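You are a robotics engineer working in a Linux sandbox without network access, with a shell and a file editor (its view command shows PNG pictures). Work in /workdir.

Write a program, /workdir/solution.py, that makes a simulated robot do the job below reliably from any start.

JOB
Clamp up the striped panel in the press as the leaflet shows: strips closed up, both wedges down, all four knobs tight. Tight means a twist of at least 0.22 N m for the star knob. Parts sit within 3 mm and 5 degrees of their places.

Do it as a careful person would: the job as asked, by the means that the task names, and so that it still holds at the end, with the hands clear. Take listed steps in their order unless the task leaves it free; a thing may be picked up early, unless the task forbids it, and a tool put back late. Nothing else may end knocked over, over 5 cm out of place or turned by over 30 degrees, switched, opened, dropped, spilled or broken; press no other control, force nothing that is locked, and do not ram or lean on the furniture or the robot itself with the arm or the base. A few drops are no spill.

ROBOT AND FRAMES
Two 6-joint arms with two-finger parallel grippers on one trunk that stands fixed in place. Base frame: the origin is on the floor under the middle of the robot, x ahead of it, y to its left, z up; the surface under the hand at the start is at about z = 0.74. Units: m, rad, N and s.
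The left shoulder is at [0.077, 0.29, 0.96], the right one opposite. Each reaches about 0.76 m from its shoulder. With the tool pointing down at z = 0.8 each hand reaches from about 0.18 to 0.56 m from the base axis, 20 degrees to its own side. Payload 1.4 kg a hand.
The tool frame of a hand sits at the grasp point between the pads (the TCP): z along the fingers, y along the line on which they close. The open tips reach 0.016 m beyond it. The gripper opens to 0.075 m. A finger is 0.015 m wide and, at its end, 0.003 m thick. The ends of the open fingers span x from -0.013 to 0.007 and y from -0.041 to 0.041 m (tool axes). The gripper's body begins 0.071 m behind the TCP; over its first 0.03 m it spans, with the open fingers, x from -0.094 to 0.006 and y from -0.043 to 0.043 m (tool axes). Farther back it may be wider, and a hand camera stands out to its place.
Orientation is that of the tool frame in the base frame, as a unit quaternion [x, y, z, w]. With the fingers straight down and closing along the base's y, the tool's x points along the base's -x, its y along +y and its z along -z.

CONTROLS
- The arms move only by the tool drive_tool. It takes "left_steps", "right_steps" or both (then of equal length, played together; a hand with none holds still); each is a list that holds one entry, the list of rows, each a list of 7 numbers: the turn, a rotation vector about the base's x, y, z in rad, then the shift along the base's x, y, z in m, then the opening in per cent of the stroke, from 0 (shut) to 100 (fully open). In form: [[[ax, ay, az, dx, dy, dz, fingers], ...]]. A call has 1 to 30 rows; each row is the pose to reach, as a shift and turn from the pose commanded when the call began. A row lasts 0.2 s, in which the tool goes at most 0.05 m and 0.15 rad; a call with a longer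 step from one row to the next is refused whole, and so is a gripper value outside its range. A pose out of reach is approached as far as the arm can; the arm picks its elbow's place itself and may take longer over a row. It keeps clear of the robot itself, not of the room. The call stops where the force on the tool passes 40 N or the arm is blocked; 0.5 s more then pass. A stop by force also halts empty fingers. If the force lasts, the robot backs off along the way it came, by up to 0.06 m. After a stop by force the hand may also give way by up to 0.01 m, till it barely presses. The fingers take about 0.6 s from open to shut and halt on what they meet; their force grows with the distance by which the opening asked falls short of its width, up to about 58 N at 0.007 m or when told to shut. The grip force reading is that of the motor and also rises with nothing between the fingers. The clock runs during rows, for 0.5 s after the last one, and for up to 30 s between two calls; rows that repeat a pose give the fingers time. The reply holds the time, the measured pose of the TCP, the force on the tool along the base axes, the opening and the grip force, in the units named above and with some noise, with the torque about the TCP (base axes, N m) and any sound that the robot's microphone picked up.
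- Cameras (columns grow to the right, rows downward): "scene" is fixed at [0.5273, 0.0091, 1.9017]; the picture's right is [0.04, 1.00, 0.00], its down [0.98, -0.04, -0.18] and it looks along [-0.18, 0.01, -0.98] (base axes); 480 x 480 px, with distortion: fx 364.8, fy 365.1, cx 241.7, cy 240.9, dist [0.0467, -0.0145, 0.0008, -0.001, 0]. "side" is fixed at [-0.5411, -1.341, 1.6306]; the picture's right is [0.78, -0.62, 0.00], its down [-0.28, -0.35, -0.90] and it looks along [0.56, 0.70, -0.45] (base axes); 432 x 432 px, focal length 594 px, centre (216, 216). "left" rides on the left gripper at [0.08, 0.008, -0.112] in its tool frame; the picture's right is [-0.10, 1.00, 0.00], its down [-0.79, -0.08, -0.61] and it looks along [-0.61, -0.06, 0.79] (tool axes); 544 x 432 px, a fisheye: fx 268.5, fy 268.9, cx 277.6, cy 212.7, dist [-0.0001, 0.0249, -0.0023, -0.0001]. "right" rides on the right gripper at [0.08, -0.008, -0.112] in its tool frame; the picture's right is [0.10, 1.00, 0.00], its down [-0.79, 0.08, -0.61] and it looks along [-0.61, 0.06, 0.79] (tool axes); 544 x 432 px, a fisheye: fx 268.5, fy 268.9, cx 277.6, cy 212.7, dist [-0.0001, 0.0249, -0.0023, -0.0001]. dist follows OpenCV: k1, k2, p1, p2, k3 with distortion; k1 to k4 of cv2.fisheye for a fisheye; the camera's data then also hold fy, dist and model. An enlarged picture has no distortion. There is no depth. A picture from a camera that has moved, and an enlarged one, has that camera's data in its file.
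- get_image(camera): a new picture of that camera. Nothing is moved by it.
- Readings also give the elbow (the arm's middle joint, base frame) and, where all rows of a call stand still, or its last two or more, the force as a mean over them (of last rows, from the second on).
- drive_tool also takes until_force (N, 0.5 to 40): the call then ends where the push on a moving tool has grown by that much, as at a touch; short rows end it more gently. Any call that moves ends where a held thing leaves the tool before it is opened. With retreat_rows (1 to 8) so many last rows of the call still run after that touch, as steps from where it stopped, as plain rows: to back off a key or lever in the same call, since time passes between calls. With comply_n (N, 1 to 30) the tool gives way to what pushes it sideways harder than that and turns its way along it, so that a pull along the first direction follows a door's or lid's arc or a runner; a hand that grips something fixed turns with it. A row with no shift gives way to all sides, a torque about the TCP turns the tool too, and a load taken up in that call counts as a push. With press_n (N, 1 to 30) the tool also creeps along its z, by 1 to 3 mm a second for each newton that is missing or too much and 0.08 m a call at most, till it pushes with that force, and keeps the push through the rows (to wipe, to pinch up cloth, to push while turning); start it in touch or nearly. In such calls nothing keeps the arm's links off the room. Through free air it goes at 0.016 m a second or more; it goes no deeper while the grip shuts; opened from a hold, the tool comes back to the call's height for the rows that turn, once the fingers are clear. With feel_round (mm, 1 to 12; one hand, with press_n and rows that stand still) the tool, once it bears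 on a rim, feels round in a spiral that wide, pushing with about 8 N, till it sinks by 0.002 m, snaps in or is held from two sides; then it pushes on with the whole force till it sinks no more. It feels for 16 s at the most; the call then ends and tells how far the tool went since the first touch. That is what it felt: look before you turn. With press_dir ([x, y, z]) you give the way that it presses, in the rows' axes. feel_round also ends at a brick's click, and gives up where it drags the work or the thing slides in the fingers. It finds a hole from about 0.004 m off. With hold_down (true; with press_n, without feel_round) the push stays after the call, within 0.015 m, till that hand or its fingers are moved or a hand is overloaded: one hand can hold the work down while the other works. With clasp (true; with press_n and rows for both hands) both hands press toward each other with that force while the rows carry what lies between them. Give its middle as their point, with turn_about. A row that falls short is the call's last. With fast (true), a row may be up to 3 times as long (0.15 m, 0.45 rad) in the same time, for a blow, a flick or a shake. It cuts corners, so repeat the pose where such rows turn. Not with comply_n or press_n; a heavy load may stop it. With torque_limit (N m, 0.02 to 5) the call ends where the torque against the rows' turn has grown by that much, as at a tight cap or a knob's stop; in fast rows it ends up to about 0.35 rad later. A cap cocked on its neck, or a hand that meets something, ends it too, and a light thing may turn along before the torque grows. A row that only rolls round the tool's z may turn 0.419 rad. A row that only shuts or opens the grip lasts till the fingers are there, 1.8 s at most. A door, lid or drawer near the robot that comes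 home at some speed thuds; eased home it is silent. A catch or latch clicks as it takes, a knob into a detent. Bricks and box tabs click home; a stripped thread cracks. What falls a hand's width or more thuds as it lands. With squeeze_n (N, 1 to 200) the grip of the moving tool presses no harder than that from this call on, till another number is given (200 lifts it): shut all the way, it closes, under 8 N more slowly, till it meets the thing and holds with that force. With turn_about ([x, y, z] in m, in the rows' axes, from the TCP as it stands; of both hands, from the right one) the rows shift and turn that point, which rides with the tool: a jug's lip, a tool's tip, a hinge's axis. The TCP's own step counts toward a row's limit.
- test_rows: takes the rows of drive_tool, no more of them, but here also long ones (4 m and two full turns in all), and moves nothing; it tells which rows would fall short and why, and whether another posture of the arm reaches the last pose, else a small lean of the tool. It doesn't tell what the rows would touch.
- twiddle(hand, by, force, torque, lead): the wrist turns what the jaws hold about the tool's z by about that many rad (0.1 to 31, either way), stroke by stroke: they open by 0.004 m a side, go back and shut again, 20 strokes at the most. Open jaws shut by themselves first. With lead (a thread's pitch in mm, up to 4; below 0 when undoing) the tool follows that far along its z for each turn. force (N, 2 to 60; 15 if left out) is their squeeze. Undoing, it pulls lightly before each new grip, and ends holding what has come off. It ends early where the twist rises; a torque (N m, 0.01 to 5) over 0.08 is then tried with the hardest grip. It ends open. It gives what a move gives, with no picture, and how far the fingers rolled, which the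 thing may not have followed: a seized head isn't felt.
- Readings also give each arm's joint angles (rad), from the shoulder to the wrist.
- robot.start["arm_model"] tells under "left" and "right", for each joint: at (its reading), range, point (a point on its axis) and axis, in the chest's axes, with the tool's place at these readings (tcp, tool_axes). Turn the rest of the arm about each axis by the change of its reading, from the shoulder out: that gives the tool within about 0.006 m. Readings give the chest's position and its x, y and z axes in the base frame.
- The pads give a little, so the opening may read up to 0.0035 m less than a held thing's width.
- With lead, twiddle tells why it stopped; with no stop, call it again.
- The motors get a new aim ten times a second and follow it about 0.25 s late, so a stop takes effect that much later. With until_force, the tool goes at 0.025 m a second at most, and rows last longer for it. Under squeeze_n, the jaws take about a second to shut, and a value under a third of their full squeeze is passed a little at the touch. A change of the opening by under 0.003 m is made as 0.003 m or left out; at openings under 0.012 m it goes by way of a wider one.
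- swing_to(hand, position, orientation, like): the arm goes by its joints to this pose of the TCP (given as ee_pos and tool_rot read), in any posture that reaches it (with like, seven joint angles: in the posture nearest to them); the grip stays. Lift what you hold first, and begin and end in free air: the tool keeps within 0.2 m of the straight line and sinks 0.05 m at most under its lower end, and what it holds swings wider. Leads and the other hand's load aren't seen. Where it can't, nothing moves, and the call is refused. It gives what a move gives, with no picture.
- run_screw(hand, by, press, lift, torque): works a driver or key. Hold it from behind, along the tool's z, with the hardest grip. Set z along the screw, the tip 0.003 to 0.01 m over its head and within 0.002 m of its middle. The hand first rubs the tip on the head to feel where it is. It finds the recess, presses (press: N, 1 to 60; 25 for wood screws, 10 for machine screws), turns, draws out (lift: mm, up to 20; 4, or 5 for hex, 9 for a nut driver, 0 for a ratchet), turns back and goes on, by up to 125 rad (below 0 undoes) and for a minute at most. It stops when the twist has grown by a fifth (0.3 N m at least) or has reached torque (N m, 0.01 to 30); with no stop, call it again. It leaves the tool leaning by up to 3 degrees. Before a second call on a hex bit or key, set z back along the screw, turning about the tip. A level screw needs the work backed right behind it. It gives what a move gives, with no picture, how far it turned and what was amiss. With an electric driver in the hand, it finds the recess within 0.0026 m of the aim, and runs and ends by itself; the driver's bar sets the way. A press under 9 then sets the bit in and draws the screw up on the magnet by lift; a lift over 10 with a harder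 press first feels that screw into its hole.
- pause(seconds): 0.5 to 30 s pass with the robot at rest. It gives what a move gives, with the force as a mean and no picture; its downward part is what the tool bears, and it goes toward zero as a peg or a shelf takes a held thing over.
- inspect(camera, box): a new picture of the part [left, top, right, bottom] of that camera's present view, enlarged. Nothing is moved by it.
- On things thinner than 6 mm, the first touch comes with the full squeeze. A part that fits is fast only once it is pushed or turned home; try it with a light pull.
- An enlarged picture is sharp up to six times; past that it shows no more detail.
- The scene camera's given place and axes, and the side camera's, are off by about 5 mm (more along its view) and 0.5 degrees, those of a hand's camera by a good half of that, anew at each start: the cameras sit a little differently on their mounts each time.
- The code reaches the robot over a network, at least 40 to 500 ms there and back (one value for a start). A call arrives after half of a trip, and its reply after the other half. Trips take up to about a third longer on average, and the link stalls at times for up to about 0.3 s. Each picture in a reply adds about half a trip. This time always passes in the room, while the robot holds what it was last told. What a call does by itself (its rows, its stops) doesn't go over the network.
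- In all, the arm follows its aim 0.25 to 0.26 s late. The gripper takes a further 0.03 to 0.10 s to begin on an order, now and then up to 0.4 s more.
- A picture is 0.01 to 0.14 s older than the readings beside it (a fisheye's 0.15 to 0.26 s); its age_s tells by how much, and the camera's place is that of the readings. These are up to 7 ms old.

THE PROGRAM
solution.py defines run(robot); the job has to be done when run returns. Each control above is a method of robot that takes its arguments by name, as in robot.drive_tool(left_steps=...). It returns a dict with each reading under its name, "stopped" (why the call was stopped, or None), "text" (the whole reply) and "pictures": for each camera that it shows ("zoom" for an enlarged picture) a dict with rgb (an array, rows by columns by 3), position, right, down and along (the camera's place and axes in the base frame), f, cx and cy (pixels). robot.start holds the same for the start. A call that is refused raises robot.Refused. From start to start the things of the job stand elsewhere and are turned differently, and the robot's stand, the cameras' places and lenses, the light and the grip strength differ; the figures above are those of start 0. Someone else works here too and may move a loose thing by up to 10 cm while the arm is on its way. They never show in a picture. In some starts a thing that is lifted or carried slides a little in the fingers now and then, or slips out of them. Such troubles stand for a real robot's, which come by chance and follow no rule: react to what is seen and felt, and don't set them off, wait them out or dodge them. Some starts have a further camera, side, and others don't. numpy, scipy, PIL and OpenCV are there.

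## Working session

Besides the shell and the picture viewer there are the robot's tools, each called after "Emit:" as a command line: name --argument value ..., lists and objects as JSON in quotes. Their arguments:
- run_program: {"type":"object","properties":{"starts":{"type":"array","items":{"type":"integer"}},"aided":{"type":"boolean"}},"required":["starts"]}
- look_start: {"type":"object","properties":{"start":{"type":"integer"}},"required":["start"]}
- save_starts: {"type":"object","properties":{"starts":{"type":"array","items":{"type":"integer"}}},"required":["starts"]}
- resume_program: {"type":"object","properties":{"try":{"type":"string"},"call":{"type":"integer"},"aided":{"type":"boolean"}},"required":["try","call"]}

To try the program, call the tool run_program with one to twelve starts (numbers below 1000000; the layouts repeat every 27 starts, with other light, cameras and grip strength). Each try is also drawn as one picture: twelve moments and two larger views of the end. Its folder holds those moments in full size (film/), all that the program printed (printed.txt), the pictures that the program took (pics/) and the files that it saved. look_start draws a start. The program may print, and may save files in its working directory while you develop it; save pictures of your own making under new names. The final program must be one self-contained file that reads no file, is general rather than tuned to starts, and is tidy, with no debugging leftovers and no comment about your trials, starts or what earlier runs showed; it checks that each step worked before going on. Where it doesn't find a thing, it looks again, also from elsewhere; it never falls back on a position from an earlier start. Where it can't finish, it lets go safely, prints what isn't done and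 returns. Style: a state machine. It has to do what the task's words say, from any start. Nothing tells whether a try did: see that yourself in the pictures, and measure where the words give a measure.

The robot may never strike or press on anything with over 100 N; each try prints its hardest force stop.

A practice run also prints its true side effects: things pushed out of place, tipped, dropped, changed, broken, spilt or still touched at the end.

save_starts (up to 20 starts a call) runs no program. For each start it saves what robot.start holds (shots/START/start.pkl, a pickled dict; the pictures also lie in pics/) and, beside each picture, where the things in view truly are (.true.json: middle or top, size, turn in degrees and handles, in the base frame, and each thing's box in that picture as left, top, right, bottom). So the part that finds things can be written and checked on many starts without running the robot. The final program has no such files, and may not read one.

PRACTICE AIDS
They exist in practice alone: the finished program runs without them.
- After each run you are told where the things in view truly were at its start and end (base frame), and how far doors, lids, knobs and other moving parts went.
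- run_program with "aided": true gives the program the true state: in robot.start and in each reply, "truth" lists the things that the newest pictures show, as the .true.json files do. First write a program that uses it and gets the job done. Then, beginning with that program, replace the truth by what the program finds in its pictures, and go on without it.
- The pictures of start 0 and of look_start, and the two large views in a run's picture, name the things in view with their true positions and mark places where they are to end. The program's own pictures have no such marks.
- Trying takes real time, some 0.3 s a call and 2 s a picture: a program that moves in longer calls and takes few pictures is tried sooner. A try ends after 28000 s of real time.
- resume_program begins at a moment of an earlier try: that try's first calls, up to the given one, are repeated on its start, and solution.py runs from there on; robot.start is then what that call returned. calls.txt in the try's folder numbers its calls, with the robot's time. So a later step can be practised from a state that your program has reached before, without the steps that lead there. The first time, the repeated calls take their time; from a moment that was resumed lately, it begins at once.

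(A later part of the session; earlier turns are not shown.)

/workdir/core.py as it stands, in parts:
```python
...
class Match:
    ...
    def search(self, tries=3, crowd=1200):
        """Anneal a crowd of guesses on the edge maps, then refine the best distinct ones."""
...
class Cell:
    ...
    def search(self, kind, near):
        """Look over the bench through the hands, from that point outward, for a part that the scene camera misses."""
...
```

Emit:
resume_program --try "073_start441" --call 171 --aided true

```text
start 441: the program ran to its end; ended at 346 s after 1 calls; force stops 0; side effects: none; picture: runs/074_start441/film.png
truly, at the start (base frame, m): wide ash strip middle [0.389, 0.245, 0.749], turned -3.0 degrees; narrow walnut strip middle [0.373, 0.333, 0.749], turned 9.0 degrees; narrow ash strip middle [0.514, -0.281, 0.749], turned 3.0 degrees; wide walnut strip middle [0.44, -0.335, 0.749], turned 0.0 degrees; narrow ash strip middle [0.432, 0.185, 0.749], turned 0.0 degrees; narrow walnut strip middle [0.47, 0.13, 0.749], turned -5.0 degrees; wide ash strip middle [0.454, 0.383, 0.749], turned -179.0 degrees; press wedge middle [0.662, -0.169, 0.763], turned -6.0 degrees; oak clamping bar middle [0.433, -0.391, 0.75], turned -87.0 degrees; press wedge middle [0.722, -0.435, 0.763], turned -92.0 degrees; oak clamping bar middle [0.461, -0.474, 0.75], turned -83.0 degrees; star knob middle [0.265, -0.331, 0.751], turned 111.0 degrees; star knob middle [0.683, -0.494, 0.751], turned 162.0 degrees; star knob middle [0.408, -0.585, 0.751], turned 140.0 degrees; star knob middle [0.273, -0.472, 0.751], turned 24.0 degrees
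truly, at the end (base frame, m): wide ash strip middle [0.546, -0.07, 0.781], turned -90.0 degrees; narrow walnut strip middle [0.373, 0.333, 0.749], turned 9.0 degrees; narrow ash strip middle [0.494, -0.069, 0.781], turned 90.0 degrees; wide walnut strip middle [0.44, -0.348, 0.757], turned 6.0 degrees; narrow ash strip middle [0.432, 0.185, 0.749], turned 0.0 degrees; narrow walnut strip middle [0.518, -0.071, 0.781], turned -90.0 degrees; wide ash strip middle [0.454, 0.383, 0.749], turned -179.0 degrees; press wedge middle [0.662, -0.169, 0.763], turned -6.0 degrees; oak clamping bar middle [0.433, -0.391, 0.75], turned -87.0 degrees; press wedge middle [0.722, -0.435, 0.763], turned -92.0 degrees; oak clamping bar middle [0.461, -0.474, 0.75], turned -83.0 degrees; star knob middle [0.265, -0.331, 0.751], turned 111.0 degrees; star knob middle [0.683, -0.494, 0.751], turned 162.0 degrees; star knob middle [0.408, -0.585, 0.751], turned 140.0 degrees; star knob middle [0.273, -0.472, 0.751], turned 24.0 degrees; model divider middle [0.345, -0.673, 0.8], turned -90.0 degrees
{'name': 'wide walnut strip', 'centre': [0.44, -0.348, 0.757], 'size': [0.24, 0.036, 0.018], 'yaw': 6.0, 'tilt': 120, 'foot_top_z': [0.737, 0.777]}
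{'name': 'oak clamping bar', 'centre': [0.433, -0.391, 0.75], 'size': [0.026, 0.272, 0.02], 'yaw': -87.0, 'tilt': 0, 'foot_top_z': [0.74, 0.76]}
{'name': 'oak clamping bar', 'centre': [0.461, -0.474, 0.75], 'size': [0.026, 0.272, 0.02], 'yaw': -83.0, 'tilt': 0, 'foot_top_z': [0.74, 0.76]}
```

View /workdir/tmp/mm.png

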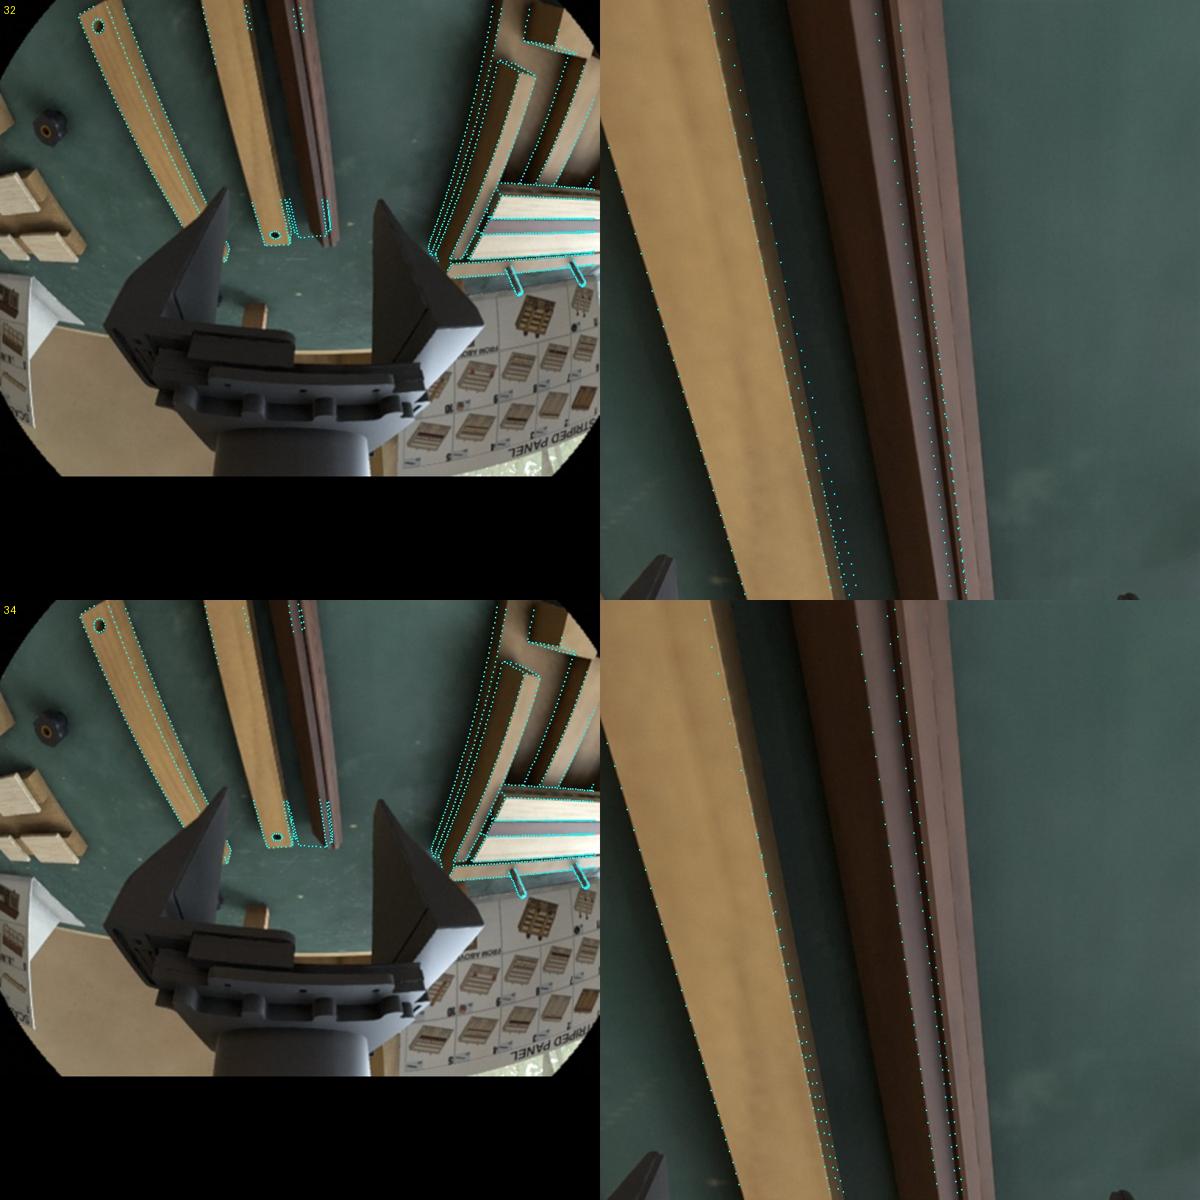

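```bash
cd /workdir; cat > tmp/offs.py <<'E'
import glob,re,numpy as np
R=[]
for f in sorted(glob.glob('runs/0[5-9]*_start*/notes.txt')):
    L=open(f).read().splitlines(); cur=None
    for i,l in enumerate(L):
        m=re.match(r'FETCH (.*) (left|right) lean (\S+) (rough)?',l)
        if m: cur=(m.group(1),float(m.group(3)),bool(m.group(4)))
        if l.startswith('gripped') and cur:
            ok=not L[i+1].startswith('TROUBLE')
            mv=[x for x in L[max(i-6,0):i] if x.startswith('move')]
            if not mv: continue
            dp=[[float(v) for v in re.search(r'dp \[([^\]]*)\]',x).group(1).split()] for x in mv]
            F=[float(v) for v in re.search(r'F \[([^\]]*)\]',mv[-1]).group(1).split()]
            R.append((dp[-1][2],F[2],ok,f[5:17],cur,[round(d[2],1) for d in dp]))
print(len(R))
for r in sorted(R,key=lambda r:-r[0])[:28]: print(r)
E
python tmp/offs.py; sed -n 170,192p src/a_base.py
```

```text
1820
(54.17, 18.4, False, '055_start298', ('narrow walnut', 0.0, False), [18.7, 38.8, 54.2])
(28.05, 28.6, False, '050_start225', ('wide ash', 0.15, False), [6.5, 18.9, 28.1])
(19.44, 6.4, False, '073_start441', ('wide walnut', 0.93, True), [3.9, 13.2, 19.4])
(14.03, 12.1, False, '073_start441', ('wide walnut', 0.15, True), [1.7, 8.6, 14.0])
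(13.67, 9.3, False, '073_start441', ('wide walnut', 0.0, True), [1.4, 8.8, 13.7])
(11.62, 4.2, False, '050_start230', ('wedge', 1.19, True), [5.2, 9.1, 11.6])
(9.22, -0.7, False, '063_start425', ('wedge', 0.72, False), [-1.3, -5.0, 9.2])
(6.89, 0.6, True, '073_start437', ('narrow walnut', 0.15, False), [5.0, 1.6, 6.9])
(5.78, 3.4, True, '061_start419', ('wedge', 1.19, True), [5.5, 8.7, 5.8])
(5.74, 5.0, False, '073_start441', ('wide walnut', 0.15, False), [0.5, 4.4, 5.7])
(5.06, 0.9, True, '065_start426', ('wedge', 0.6, False), [-6.0, 0.6, 5.1])
(4.56, 2.1, True, '050_start225', ('wedge', 0.6, False), [3.3, 5.3, 4.6])
(4.26, 1.1, True, '065_start437', ('wedge', 1.05, True), [-4.8, 2.3, 4.3])
(4.02, -0.6, True, '072_start437', ('narrow walnut', 0.15, False), [2.4, -0.7, 4.0])
(3.57, 0.9, True, '059_start315', ('knob', 0.45, False), [2.6, 3.6])
(3.42, 1.8, True, '050_start225', ('wedge', 0.84, True), [2.9, 3.4])
(3.22, 1.4, True, '059_start329', ('wedge', 1.11, True), [3.6, 4.8, 3.2])
(3.17, 0.6, True, '058_start306', ('wedge', 0.84, False), [-5.1, 1.9, 3.2])
(3.15, 0.4, True, '065_start441', ('wedge', 0.84, False), [4.7, 3.1])
(3.1, 0.4, True, '055_start292', ('wedge', 0.72, False), [-0.7, 2.2, 3.1])
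(3.1, 1.6, True, '055_start295', ('wedge', 1.05, True), [1.6, 3.5, 3.1])
(3.03, 1.1, True, '055_start293', ('knob', 0.45, False), [1.8, 3.0])
(2.95, 0.7, True, '065_start437', ('knob', 0.3, False), [-0.7, 3.2, 3.0])
(2.93, -0.1, True, '063_start430', ('narrow walnut', 0.6, False), [1.7, -2.6, 2.9])
(2.86, 2.1, True, '058_start304', ('knob', 0.84, False), [0.5, 3.4, 2.9])
(2.78, -1.5, True, '059_start314', ('wedge', 0.45, False), [2.5, -2.1, 2.8])
(2.78, 0.7, True, '061_start415', ('bar', 0.15, False), [-2.4, 3.6, 2.8])
(2.7, 0.3, True, '058_start303', ('narrow walnut', 0.15, False), [4.2, -0.1, 2.7])
        points = points[np.all((points > self.low - beyond) & (points < self.high + beyond), 1)]
        return min(beyond, *(-depth_in(points, s).max() for s in self.solids)) if len(points) else beyond

    def hides(self, points, eye):
        """Which of the points this shape covers from the eye (all in its own frame)."""
        D = eye - points
        along = np.clip(((self.middle - points) * D).sum(1) / (D * D).sum(1), 0, 1)
        near = np.flatnonzero(np.linalg.norm(points + along[:, None] * D - self.middle, axis=1) < self.radius)
        covered = np.zeros(len(points), bool)
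        for solid in self.solids if len(near) else ():
            if np.any(depth_in(eye, solid) > 0):
                continue
            height = points[near] @ solid[:, :3].T + solid[:, 3] + 1e-4
            slope = D[near] @ solid[:, :3].T
            slope[np.abs(slope) < 1e-12] = 1e-12
            t = -height / slope
            covered[near] |= np.where(slope < 0, t, 0).max(1).clip(0) < np.where(slope > 0, t, 1).min(1).clip(None, 1)
        return covered


def gap_between(shape, other, pose, beyond):
    """About how near another shape, at that pose in this one's frame, comes to it."""
    middle = pose(other.middle)
```

```bash
cd /workdir; ls; wc -l src/*.py; cat tmp/halt.txt; cat tmp/resume.txt
```

```text
__pycache__
build.sh
core.py
dev.py
exp_hand.py
final.py
final.sh
freeze.sh
frozen
lib.py
mkfinal.py
nk.sh
nt.sh
ov.py
pics
plot.py
runs
shots
solution.py
src
start0
tmp
tools_m.py
tr.sh
vis.py
   338 src/a_base.py
    68 src/b_kin.py
   206 src/c_fit.py
   258 src/d_hand.py
     8 src/e_dev.py
   301 src/e_survey.py
   639 src/f_cell.py
   391 src/h_job.py
   166 src/k_run.py
  2375 total
DRIVE_WEDGEScat: tmp/resume.txt: No such file or directory
```

```bash
cd /workdir; sed -n 1,420p src/f_cell.py
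```

```text
# ---------------------------------------------------------------- picking and carrying

PAD = np.array([0, 0, 0.008])
LEANS = (0.15, 0.3, 0.0, 0.45, -0.15, 0.6, 0.72, -0.3, 0.84, 0.93, 0.99, 1.05, 1.11, 1.15, 1.19, 1.22)
BACK_LEANS = (-0.45, -0.6)
TILTS = (0, 0.14, -0.14, 0.28, -0.28, 0.42, -0.42)
KNOB_WIDTH, PINCH, EMPTY = 0.035, 0.023, 0.012
MEASURED = {"press", *WEIGHT}
SLIP = loose([0.002, 0.0005, 0.002], [0.02, 0.04, 0.012])
# How much wider than the thing the fingers open, the gap that the hand keeps from all else, and what that costs.
TAKING = [(0.016, 0.003, 0), (0.011, 0.0025, 2.5), (0.008, 0.0012, 4)]
BRUSHING = [(0.008, -0.0006, 8), (0.008, -0.002, 30)]
LEAVING = [(0.007, 0.002, 0), (0.003, 0.001, 2)]
# By how much a new grip has to be handier at the goal for it to be worth setting the thing down on the way.
DETOUR = 4
CLOSE = [190, 90, 370, 270]
# How a long part may lie on top of another thing: its turn, and the height of its lowest point.
ASLANT = [(0 * X, STRIP_HEIGHT)] + [(way * turn, 0) for turn in (0.45 * X, 0.07 * Y, 0.15 * Y, 0.25 * Y) for way in (1, -1)]
# A long part that is rolled this far off its edge falls flat.
TIPPING = 0.87


def likeness(kind, rest):
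    """How many turns about the vertical leave the part alike."""
    return 1 if rest.tilt > 0 else {"knob": 24, "wedge": 1, "wide ash": 1}.get(kind, 2)


def pad_pose(point, heading, lean):
    """The tool's pose that puts the middle of the fingertips at the point."""
    R = tool_axes(heading, lean)
    return Pose(point - R @ PAD, R)


class Grip:
    """A way to hold a thing in that rest: the tool's poses in its frame, one for each turn that leaves the thing alike.

    A rough grip serves only to bring the thing to a handier spot.
    """

    def __init__(self, kind, rest, point, heading, lean, cost, rough=False):
        self.tools = [rest.inv @ turn @ pad_pose(np.array(point), heading, lean) for turn in all_round((0, 0, 0), [Pose()], likeness(kind, rest))]
        self.cost, self.rough = cost + 0.5 * (LEANS + BACK_LEANS).index(lean), rough
        self.lean = lean  #D
        self.width = KNOB_WIDTH if kind == "knob" and rest.tilt == 0 else np.ptp(SHAPES[kind].corners @ self.tools[0].R[:, 1])


def short(by, heading, height):
    """The point at that height which a hand with that heading reaches so far before the middle."""
    return -by * np.cos(heading), -by * np.sin(heading), height


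def upright_grips(kind):
    if kind == "knob":
        holds = [((0, 0, 0.0145), 0, 0), (short(0.003, 0, 0.017), 0, 10, True), (short(0.006, 0, 0.018), 0, 20, True)]
    elif kind == "wedge":
        holds = [((0, 0, 0.042), k * np.pi / 2, 9 * (k % 2)) for k in range(4)]
        holds += [(short(by, heading, height), heading, cost + 20 * abs(wrap(heading, np.pi / 2)), True) for heading in np.arange(64) * np.pi / 32
                  for by, height, cost in ((0, 0.043, 12), (0.004, 0.043, 16), (0.008, 0.044, 20), (0, 0.048, 28), (0.006, 0.048, 30), (0.009, 0.049, 36))]
    else:
        end, headings = SHAPES[kind].high[0], (0, np.pi)[:3 - likeness(kind, Pose())]
        holds = [(short(end - by, heading, 0.012), heading, cost) for heading in headings for by, cost in ((0.087, 0), (0.069, 1.5), (0.051, 4))]
        holds += [(short(by * end, heading, height), heading, 10 + 8 * abs(by) + cost, True)
                  for heading in headings for by in (0.9, 0.75, 0, -0.3, -0.6, -0.75, -0.9) for height, cost in ((0.012, 0), (0.018, 8))]
    return [Grip(kind, Pose(), point, heading, lean, *terms) for point, heading, *terms in holds for lean in LEANS]


def squared(tool, rest, width):
    """The tool's pose on a wedge in that rest once the jaws are that far apart: they turn it square unless they hold its corners."""
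    level, misfits = rest @ tool, np.abs(np.ptp(rest(SHAPES["wedge"].corners)[:, :2], axis=0) - 0.001 - width)
    jaws = np.arctan2(level.R[1, 1], level.R[0, 1]) - np.pi / 2 * misfits.argmin()
    return rest.inv @ Pose.flat(0, 0, 0, -wrap(jaws, np.pi) * (misfits.min() < 0.004)) @ level


def edge_grips(kind, rest):
    """A long part on its edge is held by its top, which leaves room to lean it over."""
    end, top = SHAPES[kind].high[:2] * [1, 2]
    return [Grip(kind, rest, (by * end, 0, top - 0.003), heading, lean, 8 * by ** 2 + 10 * rough, rough)
            for heading in (0, np.pi) for by in np.arange(-3, 4) * 0.3 for lean in LEANS[:8] for rough in (False, True)]


def toppled_grips(kind, rest):
    """A grip is rough unless its jaws close along the line that the part has tipped over and its lean allows tipping it back."""
    top = rest(SHAPES[kind].skin)[:, 2].max()
    grips = [Grip(kind, rest, (0, 0, height), way * np.pi / 2, lean, 5, True) for way, lean, height in product((1, -1), LEANS, (0.014, 0.019))]
    grips += [Grip(kind, rest, short(by, heading, top - below), heading, lean, cost + 20 * abs(wrap(heading, np.pi / 2)), True)
              for heading in np.arange(32) * np.pi / 16 for lean in LEANS[5:] if lean > 0
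              for by, below, cost in ((0, 0.008, 16), (0, 0.003, 20), (0.007, 0.003, 28), (0.004, -0.001, 36))]
    for cost, height in enumerate((0.0155,) if kind == "knob" else (0.039, 0.0225, 0.006)):
        point = rest(height * Z)
        for way, lean, above in product((1, -1), LEANS + BACK_LEANS, (0, 0.004)):
            rough = not min(BACK_LEANS) <= lean + way * min(rest.tilt, np.pi / 2) <= max(LEANS)
            grips.append(Grip(kind, rest, (*point[:2], max(point[2], 0.012) + above), np.arccos(way), lean, cost + 500 * above, rough))
    return grips


def grips_for(kind, rest):
    grips = upright_grips(kind) if rest.tilt == 0 else toppled_grips(kind, rest) if kind in TOPPLED else edge_grips(kind, rest)
    return sorted(grips, key=lambda grip: grip.cost)


GRIPS = {kind: {rest: grips_for(kind, rest) for rest in RESTS[kind]} for kind in WEIGHT}


class Hold:
    """A grip as a hand can apply it to a thing at one pose: the tool's pose on the thing, and the one it comes in with."""

    def __init__(self, hand, grip, pose, tool, taking, opening, cost):
        self.hand, self.grip, self.pose, self.tool, self.taking, self.opening = hand, grip, pose, tool, taking, opening
        self.cost, self.total = cost, cost + grip.cost


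class Cell:
    """The bench with what is known to be on it, and the two hands that work there."""

    def __init__(self, robot):
        self.robot = robot
        self.hands = [Hand(robot, name) for name in SIDE]
        self.survey, self.things, self.press, self.wary = Survey(robot), [], None, True

    def lying_about(self):
        return [thing for thing in self.things if all(thing is not hand.held for hand in self.hands)]

    def handiest(self):
        return sorted(self.hands, key=lambda hand: hand.parked)

    # ---- looking through a hand

    def look(self, hand, doubts=None, zoom=None, strict=True):
        """Match a picture from the hand to the things; correct their places, the grasp and the arm's errors.

        The things named in the doubts, and the held one, are searched for more widely if they fit poorly.
        A picture that fits poorly as a whole corrects nothing; in a strict look the held thing has to be seen.
        """
        hand.settle()
        views = [hand.picture()] + ([hand.picture(zoom)] if zoom else [])
        camera, spread = hand.camera_spread()
        tool, doubts = hand.tool, dict(doubts or {})
        items = {thing: Item(thing.shape, thing.pose, doubts.get(thing, thing.doubt), measured=thing.kind in MEASURED)
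                 for thing in self.lying_about() if np.linalg.norm(thing.middle - camera.p) < 0.28 + thing.shape.radius}
        if hand.held:
            pose = tool @ hand.grasp
            slip = np.block([[tool.R, skew(tool(PAD) - pose.p) @ tool.R], [np.zeros((3, 3)), tool.R]])
            doubts[hand.held] = slip @ hand.slip
            items[hand.held] = Item(hand.held.shape, pose, doubts[hand.held], rides=True)
        fingers = Item(hand_shape(hand.width), tool, rides=True, measured=False)
        match = Match(views, camera, spread, [*items.values(), fingers]).search()
        for thing, doubt in doubts.items():
            if items[thing].seen > 10:
                self.reconsider(match, thing, items[thing], doubt)
        note("look", hand.name, "agree", match.agree, "cam", camera.twist_to(match.camera) * 1e3, [(t.kind, round(i.seen), round(float(i.agree), 2), round(float(i.firm), 2)) for t, i in items.items() if i.seen > 10])  #D
        DEV.show(match)  #D
        fits = sum(item.seen * (item.agree - 0.45) for item in items.values() if not item.rides and item.seen > 10) >= 0
        if fits:
            hand.learn(match)
        for thing, item in items.items():
            item.found = item.seen > 10 and item.agree > 0.45 and (fits or item.rides)
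            if item.found and item.rides:
                note("  grasp change", hand.grasp.twist_to(tool.inv @ item.pose) * 1e3)  #D
                hand.grasp = tool.inv @ item.pose
            elif item.found and (thing in doubts or not thing.settled):
                thing.pose, thing.sighted = item.pose, thing.sighted or item.seen > 50
        if hand.held and (hand.width < EMPTY or strict and not (fits and items[hand.held].found)):
            raise Trouble(f"the {hand.held.kind} is not seen in the fingers")
        return match, items

    def reconsider(self, match, thing, item, doubt):
        """Try other poses for a thing that fits poorly or may have fallen: farther off, in another rest, or aslant."""
        margin = 0.03 if thing.toppled else 0.12
        if thing.kind in TOPPLED and not thing.examined and (thing.toppled or item.quality < 0.6):
            note("  any rest", thing.kind, item.agree, item.firm)  #D
            match.retry(item, all_round(thing.place, RESTS[thing.kind]), lying(0.004, 0.25), margin)
        if item.agree < 0.55 or item.firm < 0.25 and not (item.rides and thing.kind == "wedge"):
            note("  retry", thing.kind, item.agree, item.firm)  #D
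            widest = doubt[:, np.linalg.norm(doubt[:3], axis=0).argmax()]
            match.retry(item, [item.start.nudged(k * widest) for k in (0, -2, 2)], doubt * (5 if item.rides else 2))
        if thing.kind not in TOPPLED and item.firm < 0.25:
            match.slide(item, doubt)
        if thing.kind not in TOPPLED and not item.rides and np.abs(self.press.pose.inv(thing.middle)[:2]).max() > 0.1:
            level = Pose.flat(*thing.middle[:2], BENCH, thing.pose.yaw)
            if thing.toppled or item.quality < 0.6:
                note("  on edge?", thing.kind, item.agree, item.firm)  #D
                match.retry(item, [level @ rest for rest in RESTS[thing.kind]], lying(0.005, 0.02), margin)
                note("   ->", item.agree, item.firm, item.pose.tilt)  #D
            if item.quality < 0.55:
                spread = np.kron(np.eye(2), level.R) @ loose(0.004, [0.15, 0.03, 0.02])
                match.retry(item, [level @ grounded(thing.shape, rot(turn)).shifted(up * Z) for turn, up in ASLANT], spread, 0.15)
                note("   aslant ->", item.agree, item.firm, level.twist_to(item.pose) * 1e3)  #D

    def measure(self, hand, thing, doubt, zoom=None):
        """Look for the thing through the hand and correct its pose."""
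        match, items = self.look(hand, {thing: doubt}, zoom)
        if not items[thing].found:
            thing.misses += 1
            raise Trouble(f"the {thing.kind} is not where it was expected")
        return match, items

    def view(self, place, height):
        """Bring a hand with open fingers to where its camera looks down on the place; gives that hand, if one can."""
        for lean, back in ((0.15, 0), (0.45, 0.02), (0.72, 0.05), (0.93, 0.08), (1.05, 0.12)):
            for hand, aside in product(sorted(self.hands, key=lambda hand: -hand.side * place[1]), (0, 0.4, -0.4)):
                heading = bearing(hand.side, place) + aside
                tool = pad_pose(place + height * Z - back * rot(heading * Z)[:, 0], heading, lean)
                if self.reaches(hand, tool) and self.clearance(tool, STROKE) > 0.015:
                    hand.opening = STROKE
                    self.travel(hand, tool)
                    return hand
        return None

    def sight(self, thing, doubt):
        """Examine a thing from above, where nothing hides it."""
        hand = self.view(thing.place, 0.11)
        if hand is None:
            thing.misses += 1
            raise Trouble(f"no hand can look at a {thing.kind}")
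        self.measure(hand, thing, lying(doubt, 0.003 / thing.shape.radius), hand.box_round(thing.middle, 150))
        thing.examined = True

    def search(self, kind, near):
        """Look over the bench through the hands, from that point outward, for a part that the scene camera misses."""
        shape, places = SHAPES[kind], self.press.pose(np.array([[x, y, 0] for x in (-0.1, 0.1) for y in np.arange(-0.48, 0.5, 0.16)]))
        for place in sorted(places, key=lambda place: np.linalg.norm(place - near)):
            hand = self.view(place, 0.17)
            if hand is None:
                continue
            match, items = self.look(hand)
            rivals, known = [], [thing for thing in self.things if thing.kind != "stranger"]
            covers = [items[thing] for thing in known if thing in items] + match.items[-1:]
            for level in (0, RUNNER_TOP, PANEL_TOP):
                points = place + grid(0.13, 0.1, 0.003) + level * Z
                inside, borne = (np.any([thing.holds(points + h * Z) for thing in known], 0) for h in (0.005, -0.005))
                shifts = points[~inside & (borne | (level == 0))] - place
                for rest in RESTS[kind] if len(shifts) else ():
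                    pose = sweep(match.views[0], match.camera, shape, all_round(place, [rest], int(1000 * shape.radius)), shifts)
                    for slide in [0] if kind in TOPPLED else np.arange(-4, 5) * 0.01:
                        rivals.append(Item(shape, pose @ Pose(slide * X), lying(0.003, 0.003 / shape.radius)))
                        others = [Item(item.shape, item.frame @ item.local, measured=False) for item in covers]
                        Match(match.views, match.camera, FIXED, [rivals[-1]] + others).search(2, 480)
                        rivals[-1].quality > 0.5 and note("  search", level, round(rest.tilt, 1), rivals[-1].pose.p * 1e3, rivals[-1].seen, rivals[-1].agree, rivals[-1].firm)  #D
            rivals = [item for item in rivals if all(thing.gap(shape, item.pose, 0.01) > 0.003 for thing in known if thing.kind == "leaflet")]
            best = max(rivals, key=lambda item: item.quality * min(item.seen / 40, 1), default=None)
            if best and best.seen > 25 and best.agree > 0.7 and best.quality > 0.55 and self.confirm(Thing(kind, best.pose)):
                return
        raise Trouble(f"a {kind} is not to be found")

    def confirm(self, thing):
        """Count the thing among the known ones, in place of any stranger there, if a second look shows it too."""
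        before = self.things
        self.things = [other for other in before if other.kind != "stranger" or not other.holds(thing.pose(thing.shape.skin)).any()] + [thing]
        try:
            self.sight(thing, 0.003)
        except Trouble:
            self.things = before
        return thing in self.things

    # ---- keeping clear

    @staticmethod
    def bodies(tool, width, held, grasp):
        return [(hand_shape(round(width, 3)), tool)] + ([(held.shape, tool @ grasp)] if held else [])

    def clearance(self, tool, width, held=None, grasp=None, ignore=(), beyond=0.02):
        """The least gap from the hand, and from what it holds, to the bench and the things on it."""
        bodies = self.bodies(tool, width, held, grasp)
        things = [thing for thing in self.lying_about() if thing is not held and thing not in ignore]
        gaps = [thing.gap(shape, pose, beyond) for shape, pose in bodies for thing in things]
        return min([beyond] + gaps + [pose(shape.corners)[:, 2].min() - BENCH for shape, pose in bodies])

    def raised(self, hand, pose, height):
        """The pose lifted by the height, and drawn toward the shoulder if the arm needs that."""
        inward = unit((shoulder(hand.side) - pose.p) * [1, 1, 0])
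        for back in (0, 0.1, 0.3, 0.6, 1.0):
            above = pose.shifted(height * (Z + back * inward))
            if hand.solve(above, -0.02) is not None:
                return above
        return None

    def route(self, hand, goal):
        """Joint angles up, across and down to the goal: well clear of everything, but for its two ends."""
        start, width = hand.tool, hand.width if hand.held else hand.opening

        def gaps(q):
            return self.clearance(hand.tool_at(q), width, hand.held, hand.grasp), hand.trunk_gap(q, hand.held, hand.grasp)

        def safe(q):
            tool = hand.tool_at(q)
            away = min(np.linalg.norm((tool.p - end.p)[:2]) + 0.1 * np.linalg.norm(end.twist_to(tool)[3:]) for end in (start, goal))
            lowest = min(pose(shape.corners)[:, 2].min() for shape, pose in self.bodies(tool, width, hand.held, hand.grasp))
            gap, trunk = gaps(q)
            return gap >= min(0.018, needed + 0.15 * away) and trunk >= needed and lowest - BENCH >= min(0.052, away)

        needed = min(0.012, 0.7 * min(gaps(hand.solve(goal, -0.04))))
        for brush, height in product((0, 0.005), (0, 0.03, 0.06, 0.09, 0.12, 0.16, 0.2, 0.25)):
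            least, level = min(0.001, min(gaps(hand.q)) - 0.001) - brush, min(start.p[2], goal.p[2]) + height
            over_start = self.raised(hand, start, max(level - start.p[2], 0))
            over_goal = self.raised(hand, goal, max(level - goal.p[2], 0.012))
            if over_start is None or over_goal is None:
                continue
            up, down = hand.line(start, [over_start], 0.025), hand.line(over_goal, [goal], 0.012)
            if up is None or down is None:
                continue
            a, b = up[-1], hand.solve(over_goal, -0.04)
            n = int(max(np.abs(b - a).max() / 0.11, np.linalg.norm(over_goal.p - over_start.p) / 0.03)) + 1
            across = [a + (b - a) * k / (2 * n) for k in range(2 * n + 1)]
            if all(map(safe, across)) and all(min(gaps(q)) > least for q in up[1:] + down):
                return up + across[2::2] + down
        note("NO WAY", gaps(hand.q), gaps(hand.solve(goal, -0.04)), hand.q, hand.solve(goal, -0.04), over_start is None, over_goal is None)  #D
        raise Trouble(f"no clear way for the {hand.name} arm")

    def travel(self, hand, goal):
        for other in self.hands:
            if other is not hand:
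                self.retire(other)
        if hand.solve(goal, -0.04) is None:
            raise Trouble(f"the {hand.name} arm cannot reach")
        hand.follow(self.route(hand, goal))
        if np.linalg.norm(hand.tool.p - goal.p) > 0.015:
            note("ANCHOR")  #D
            hand.anchor(forward(hand.side, hand.aim))

    def rise(self, hand, height, **options):
        above = self.raised(hand, hand.tool, height)
        if above is not None and height > 0:
            hand.move(above, **{"step": 0.012, **options})

    def retire(self, hand):
        """Lift the hand clear of everything and park it."""
        if not hand.parked:
            try:
                hand.follow(self.route(hand, hand.tool_at(inverse(hand.side, hand.rest))))
            except Trouble:
                self.rise(hand, BENCH + 0.17 - hand.tool.p[2], step=0.03)
            hand.park()

    # ---- grasping

    def reaches(self, hand, tool):
        """Whether the hand can come straight down to this pose."""
        low = hand.solve(tool, 0.02)
        high = None if low is None else hand.solve(tool.shifted(0.035 * Z), 0.0)
        return high is not None and min(hand.trunk_gap(low), hand.trunk_gap(high)) > 0.004

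    def find_hold(self, hand, thing, pose, grip, taking):
        """The handiest way for the hand to take the thing at that pose with this grip, or to leave it there."""
        fits = LEAVING if not taking else TAKING + BRUSHING if grip.rough else TAKING
        for tilt in TILTS[:7 if grip.rough else 5] if taking and thing.kind not in TOPPLED else (0,):
            tilted = [tool.nudged(np.r_[0.014 * abs(tilt) * Z, tilt * np.cross(tool.R[:, 1], Z)], tool(PAD)) for tool in grip.tools]
            rooms = [joint_room(hand.solve(pose @ tool)) for tool in tilted]
            for k in np.argsort(rooms)[::-1]:
                tool = pose @ tilted[k]
                if rooms[k] > 0.02 and self.reaches(hand, tool):
                    for spare, margin, cost in fits:
                        if all(self.clearance(tool.shifted(h * Z), grip.width + spare, ignore=[thing], beyond=0.004) > margin for h in (0, 0.02)):
                            bend = hand.solve(tool)[2]
                            stretch = max(1.2 - bend, 0) * (2 if taking else 10) + 15 * max(STRETCHED - bend, 0)
                            cost += 40 * abs(tilt) + 12 * max(0.3 - rooms[k], 0) + stretch
                            return Hold(hand, grip, pose, grip.tools[k], tilted[k], grip.width + spare, cost)
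        return None

    def best_holds(self, thing, most=12):
        holds = []
        for grip, hand in product(GRIPS[thing.kind][thing.rest], self.hands):
            if len(holds) == most and grip.cost + 1 > holds[-1].total:
                break
            if hold := self.find_hold(hand, thing, thing.pose, grip, True):
                holds = sorted(holds + [hold], key=lambda hold: hold.total)[:most]
        return holds

    def plan(self, things, goals):
        """The next carry (thing, hold, hold at its end) toward one of the goals: straight there, or to a spot for a new grip."""
        grips = GRIPS[things[0].kind][things[0].rest]
        ends = [end for hand in self.hands for grip in grips if not grip.rough
                and (end := next(filter(None, (self.find_hold(hand, things[0], goal, grip, False) for goal in goals)), None))]

        def best(thing, pose, ends):
            """The cheapest (cost, hold, end) that takes the thing at the pose with the hand and grip of one of the ends."""
            found = (np.inf, None, None)
            for end in sorted(ends, key=lambda end: end.total):
                if end.total < found[0] and (hold := self.find_hold(end.hand, thing, pose, end.grip, True)):
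                    found = min(found, (end.total + hold.cost, hold, end), key=lambda e: e[0])
            return found

        direct = [(best(thing, thing.pose, ends if thing.turn_known or thing.toppled else []), thing) for thing in things]
        (_, hold, end), thing = min(direct, key=lambda e: e[0][0])
        handy = DETOUR + min((other.total for other in ends), default=0)
        if hold and end.total < handy:
            return thing, hold, end
        options = [(hold.cost + 2 * (end.total - DETOUR), 0, thing, hold, end)] if hold else []
        for thing in things:
            holds, found = self.best_holds(thing), 0
            for spot in self.free_spots(thing, thing.rest) if holds else ():
                first = next(((hold, end) for hold in holds if (end := self.find_hold(hold.hand, thing, spot, hold.grip, False))), None)
                onward = best(thing, spot, ends)[0] if first else np.inf
                if onward < np.inf:
                    hold, end = first
                    cost = hold.total + end.cost + 2 * onward + 10 * np.linalg.norm(spot.p - thing.pose.p)
                    options.append((cost, len(options), thing, hold, end))
                    if (found := found + (onward < handy)) == 6:
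                        break
        return min(options)[2:] if options else None

    def free_spots(self, thing, rest):
        """Poses in that rest on the bench: the roomy ones, nearest first, and then tight ones where the thing is now."""
        others = [other for other in self.lying_about() if other is not thing]
        places = sorted((np.array([x, y, BENCH]) for x in np.arange(0.27, 0.63, 0.05) for y in np.arange(-0.45, 0.46, 0.05)),
                        key=lambda place: np.linalg.norm(place - thing.pose.p) + 0.7 * np.linalg.norm(place - self.press.pose.p))
        yaws = np.arange(0, 2 * np.pi / likeness(thing.kind, rest) - 0.01, np.pi / 4)
        here = Pose.flat(*thing.middle[:2], BENCH, (thing.pose @ thing.rest.inv).yaw)
        shifts = sorted(product(np.arange(-3, 4) * 0.05, np.arange(-4, 5) * 0.012, [0]), key=np.linalg.norm)
        for level, room in [(Pose.flat(*place, yaw), 0.025) for place in places for yaw in yaws] + [(here @ Pose(d), 0.008) for d in shifts]:
            spot = level @ rest
            corners = spot(thing.shape.corners)
            if (depth_in(corners, self.survey.mat).min() > 0.02 and corners[:, 0].min() > 0.2
                    and all(other.gap(thing.shape, spot, room) >= room for other in others)):
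                yield spot

    def pick(self, thing, hold):
        """Look at the thing from just above and take it; false if it lies otherwise than the hold was planned for."""
        hand, planned, rest, blind = hold.hand, thing.pose, thing.rest, hold.grip.rough and thing.kind in TOPPLED
```

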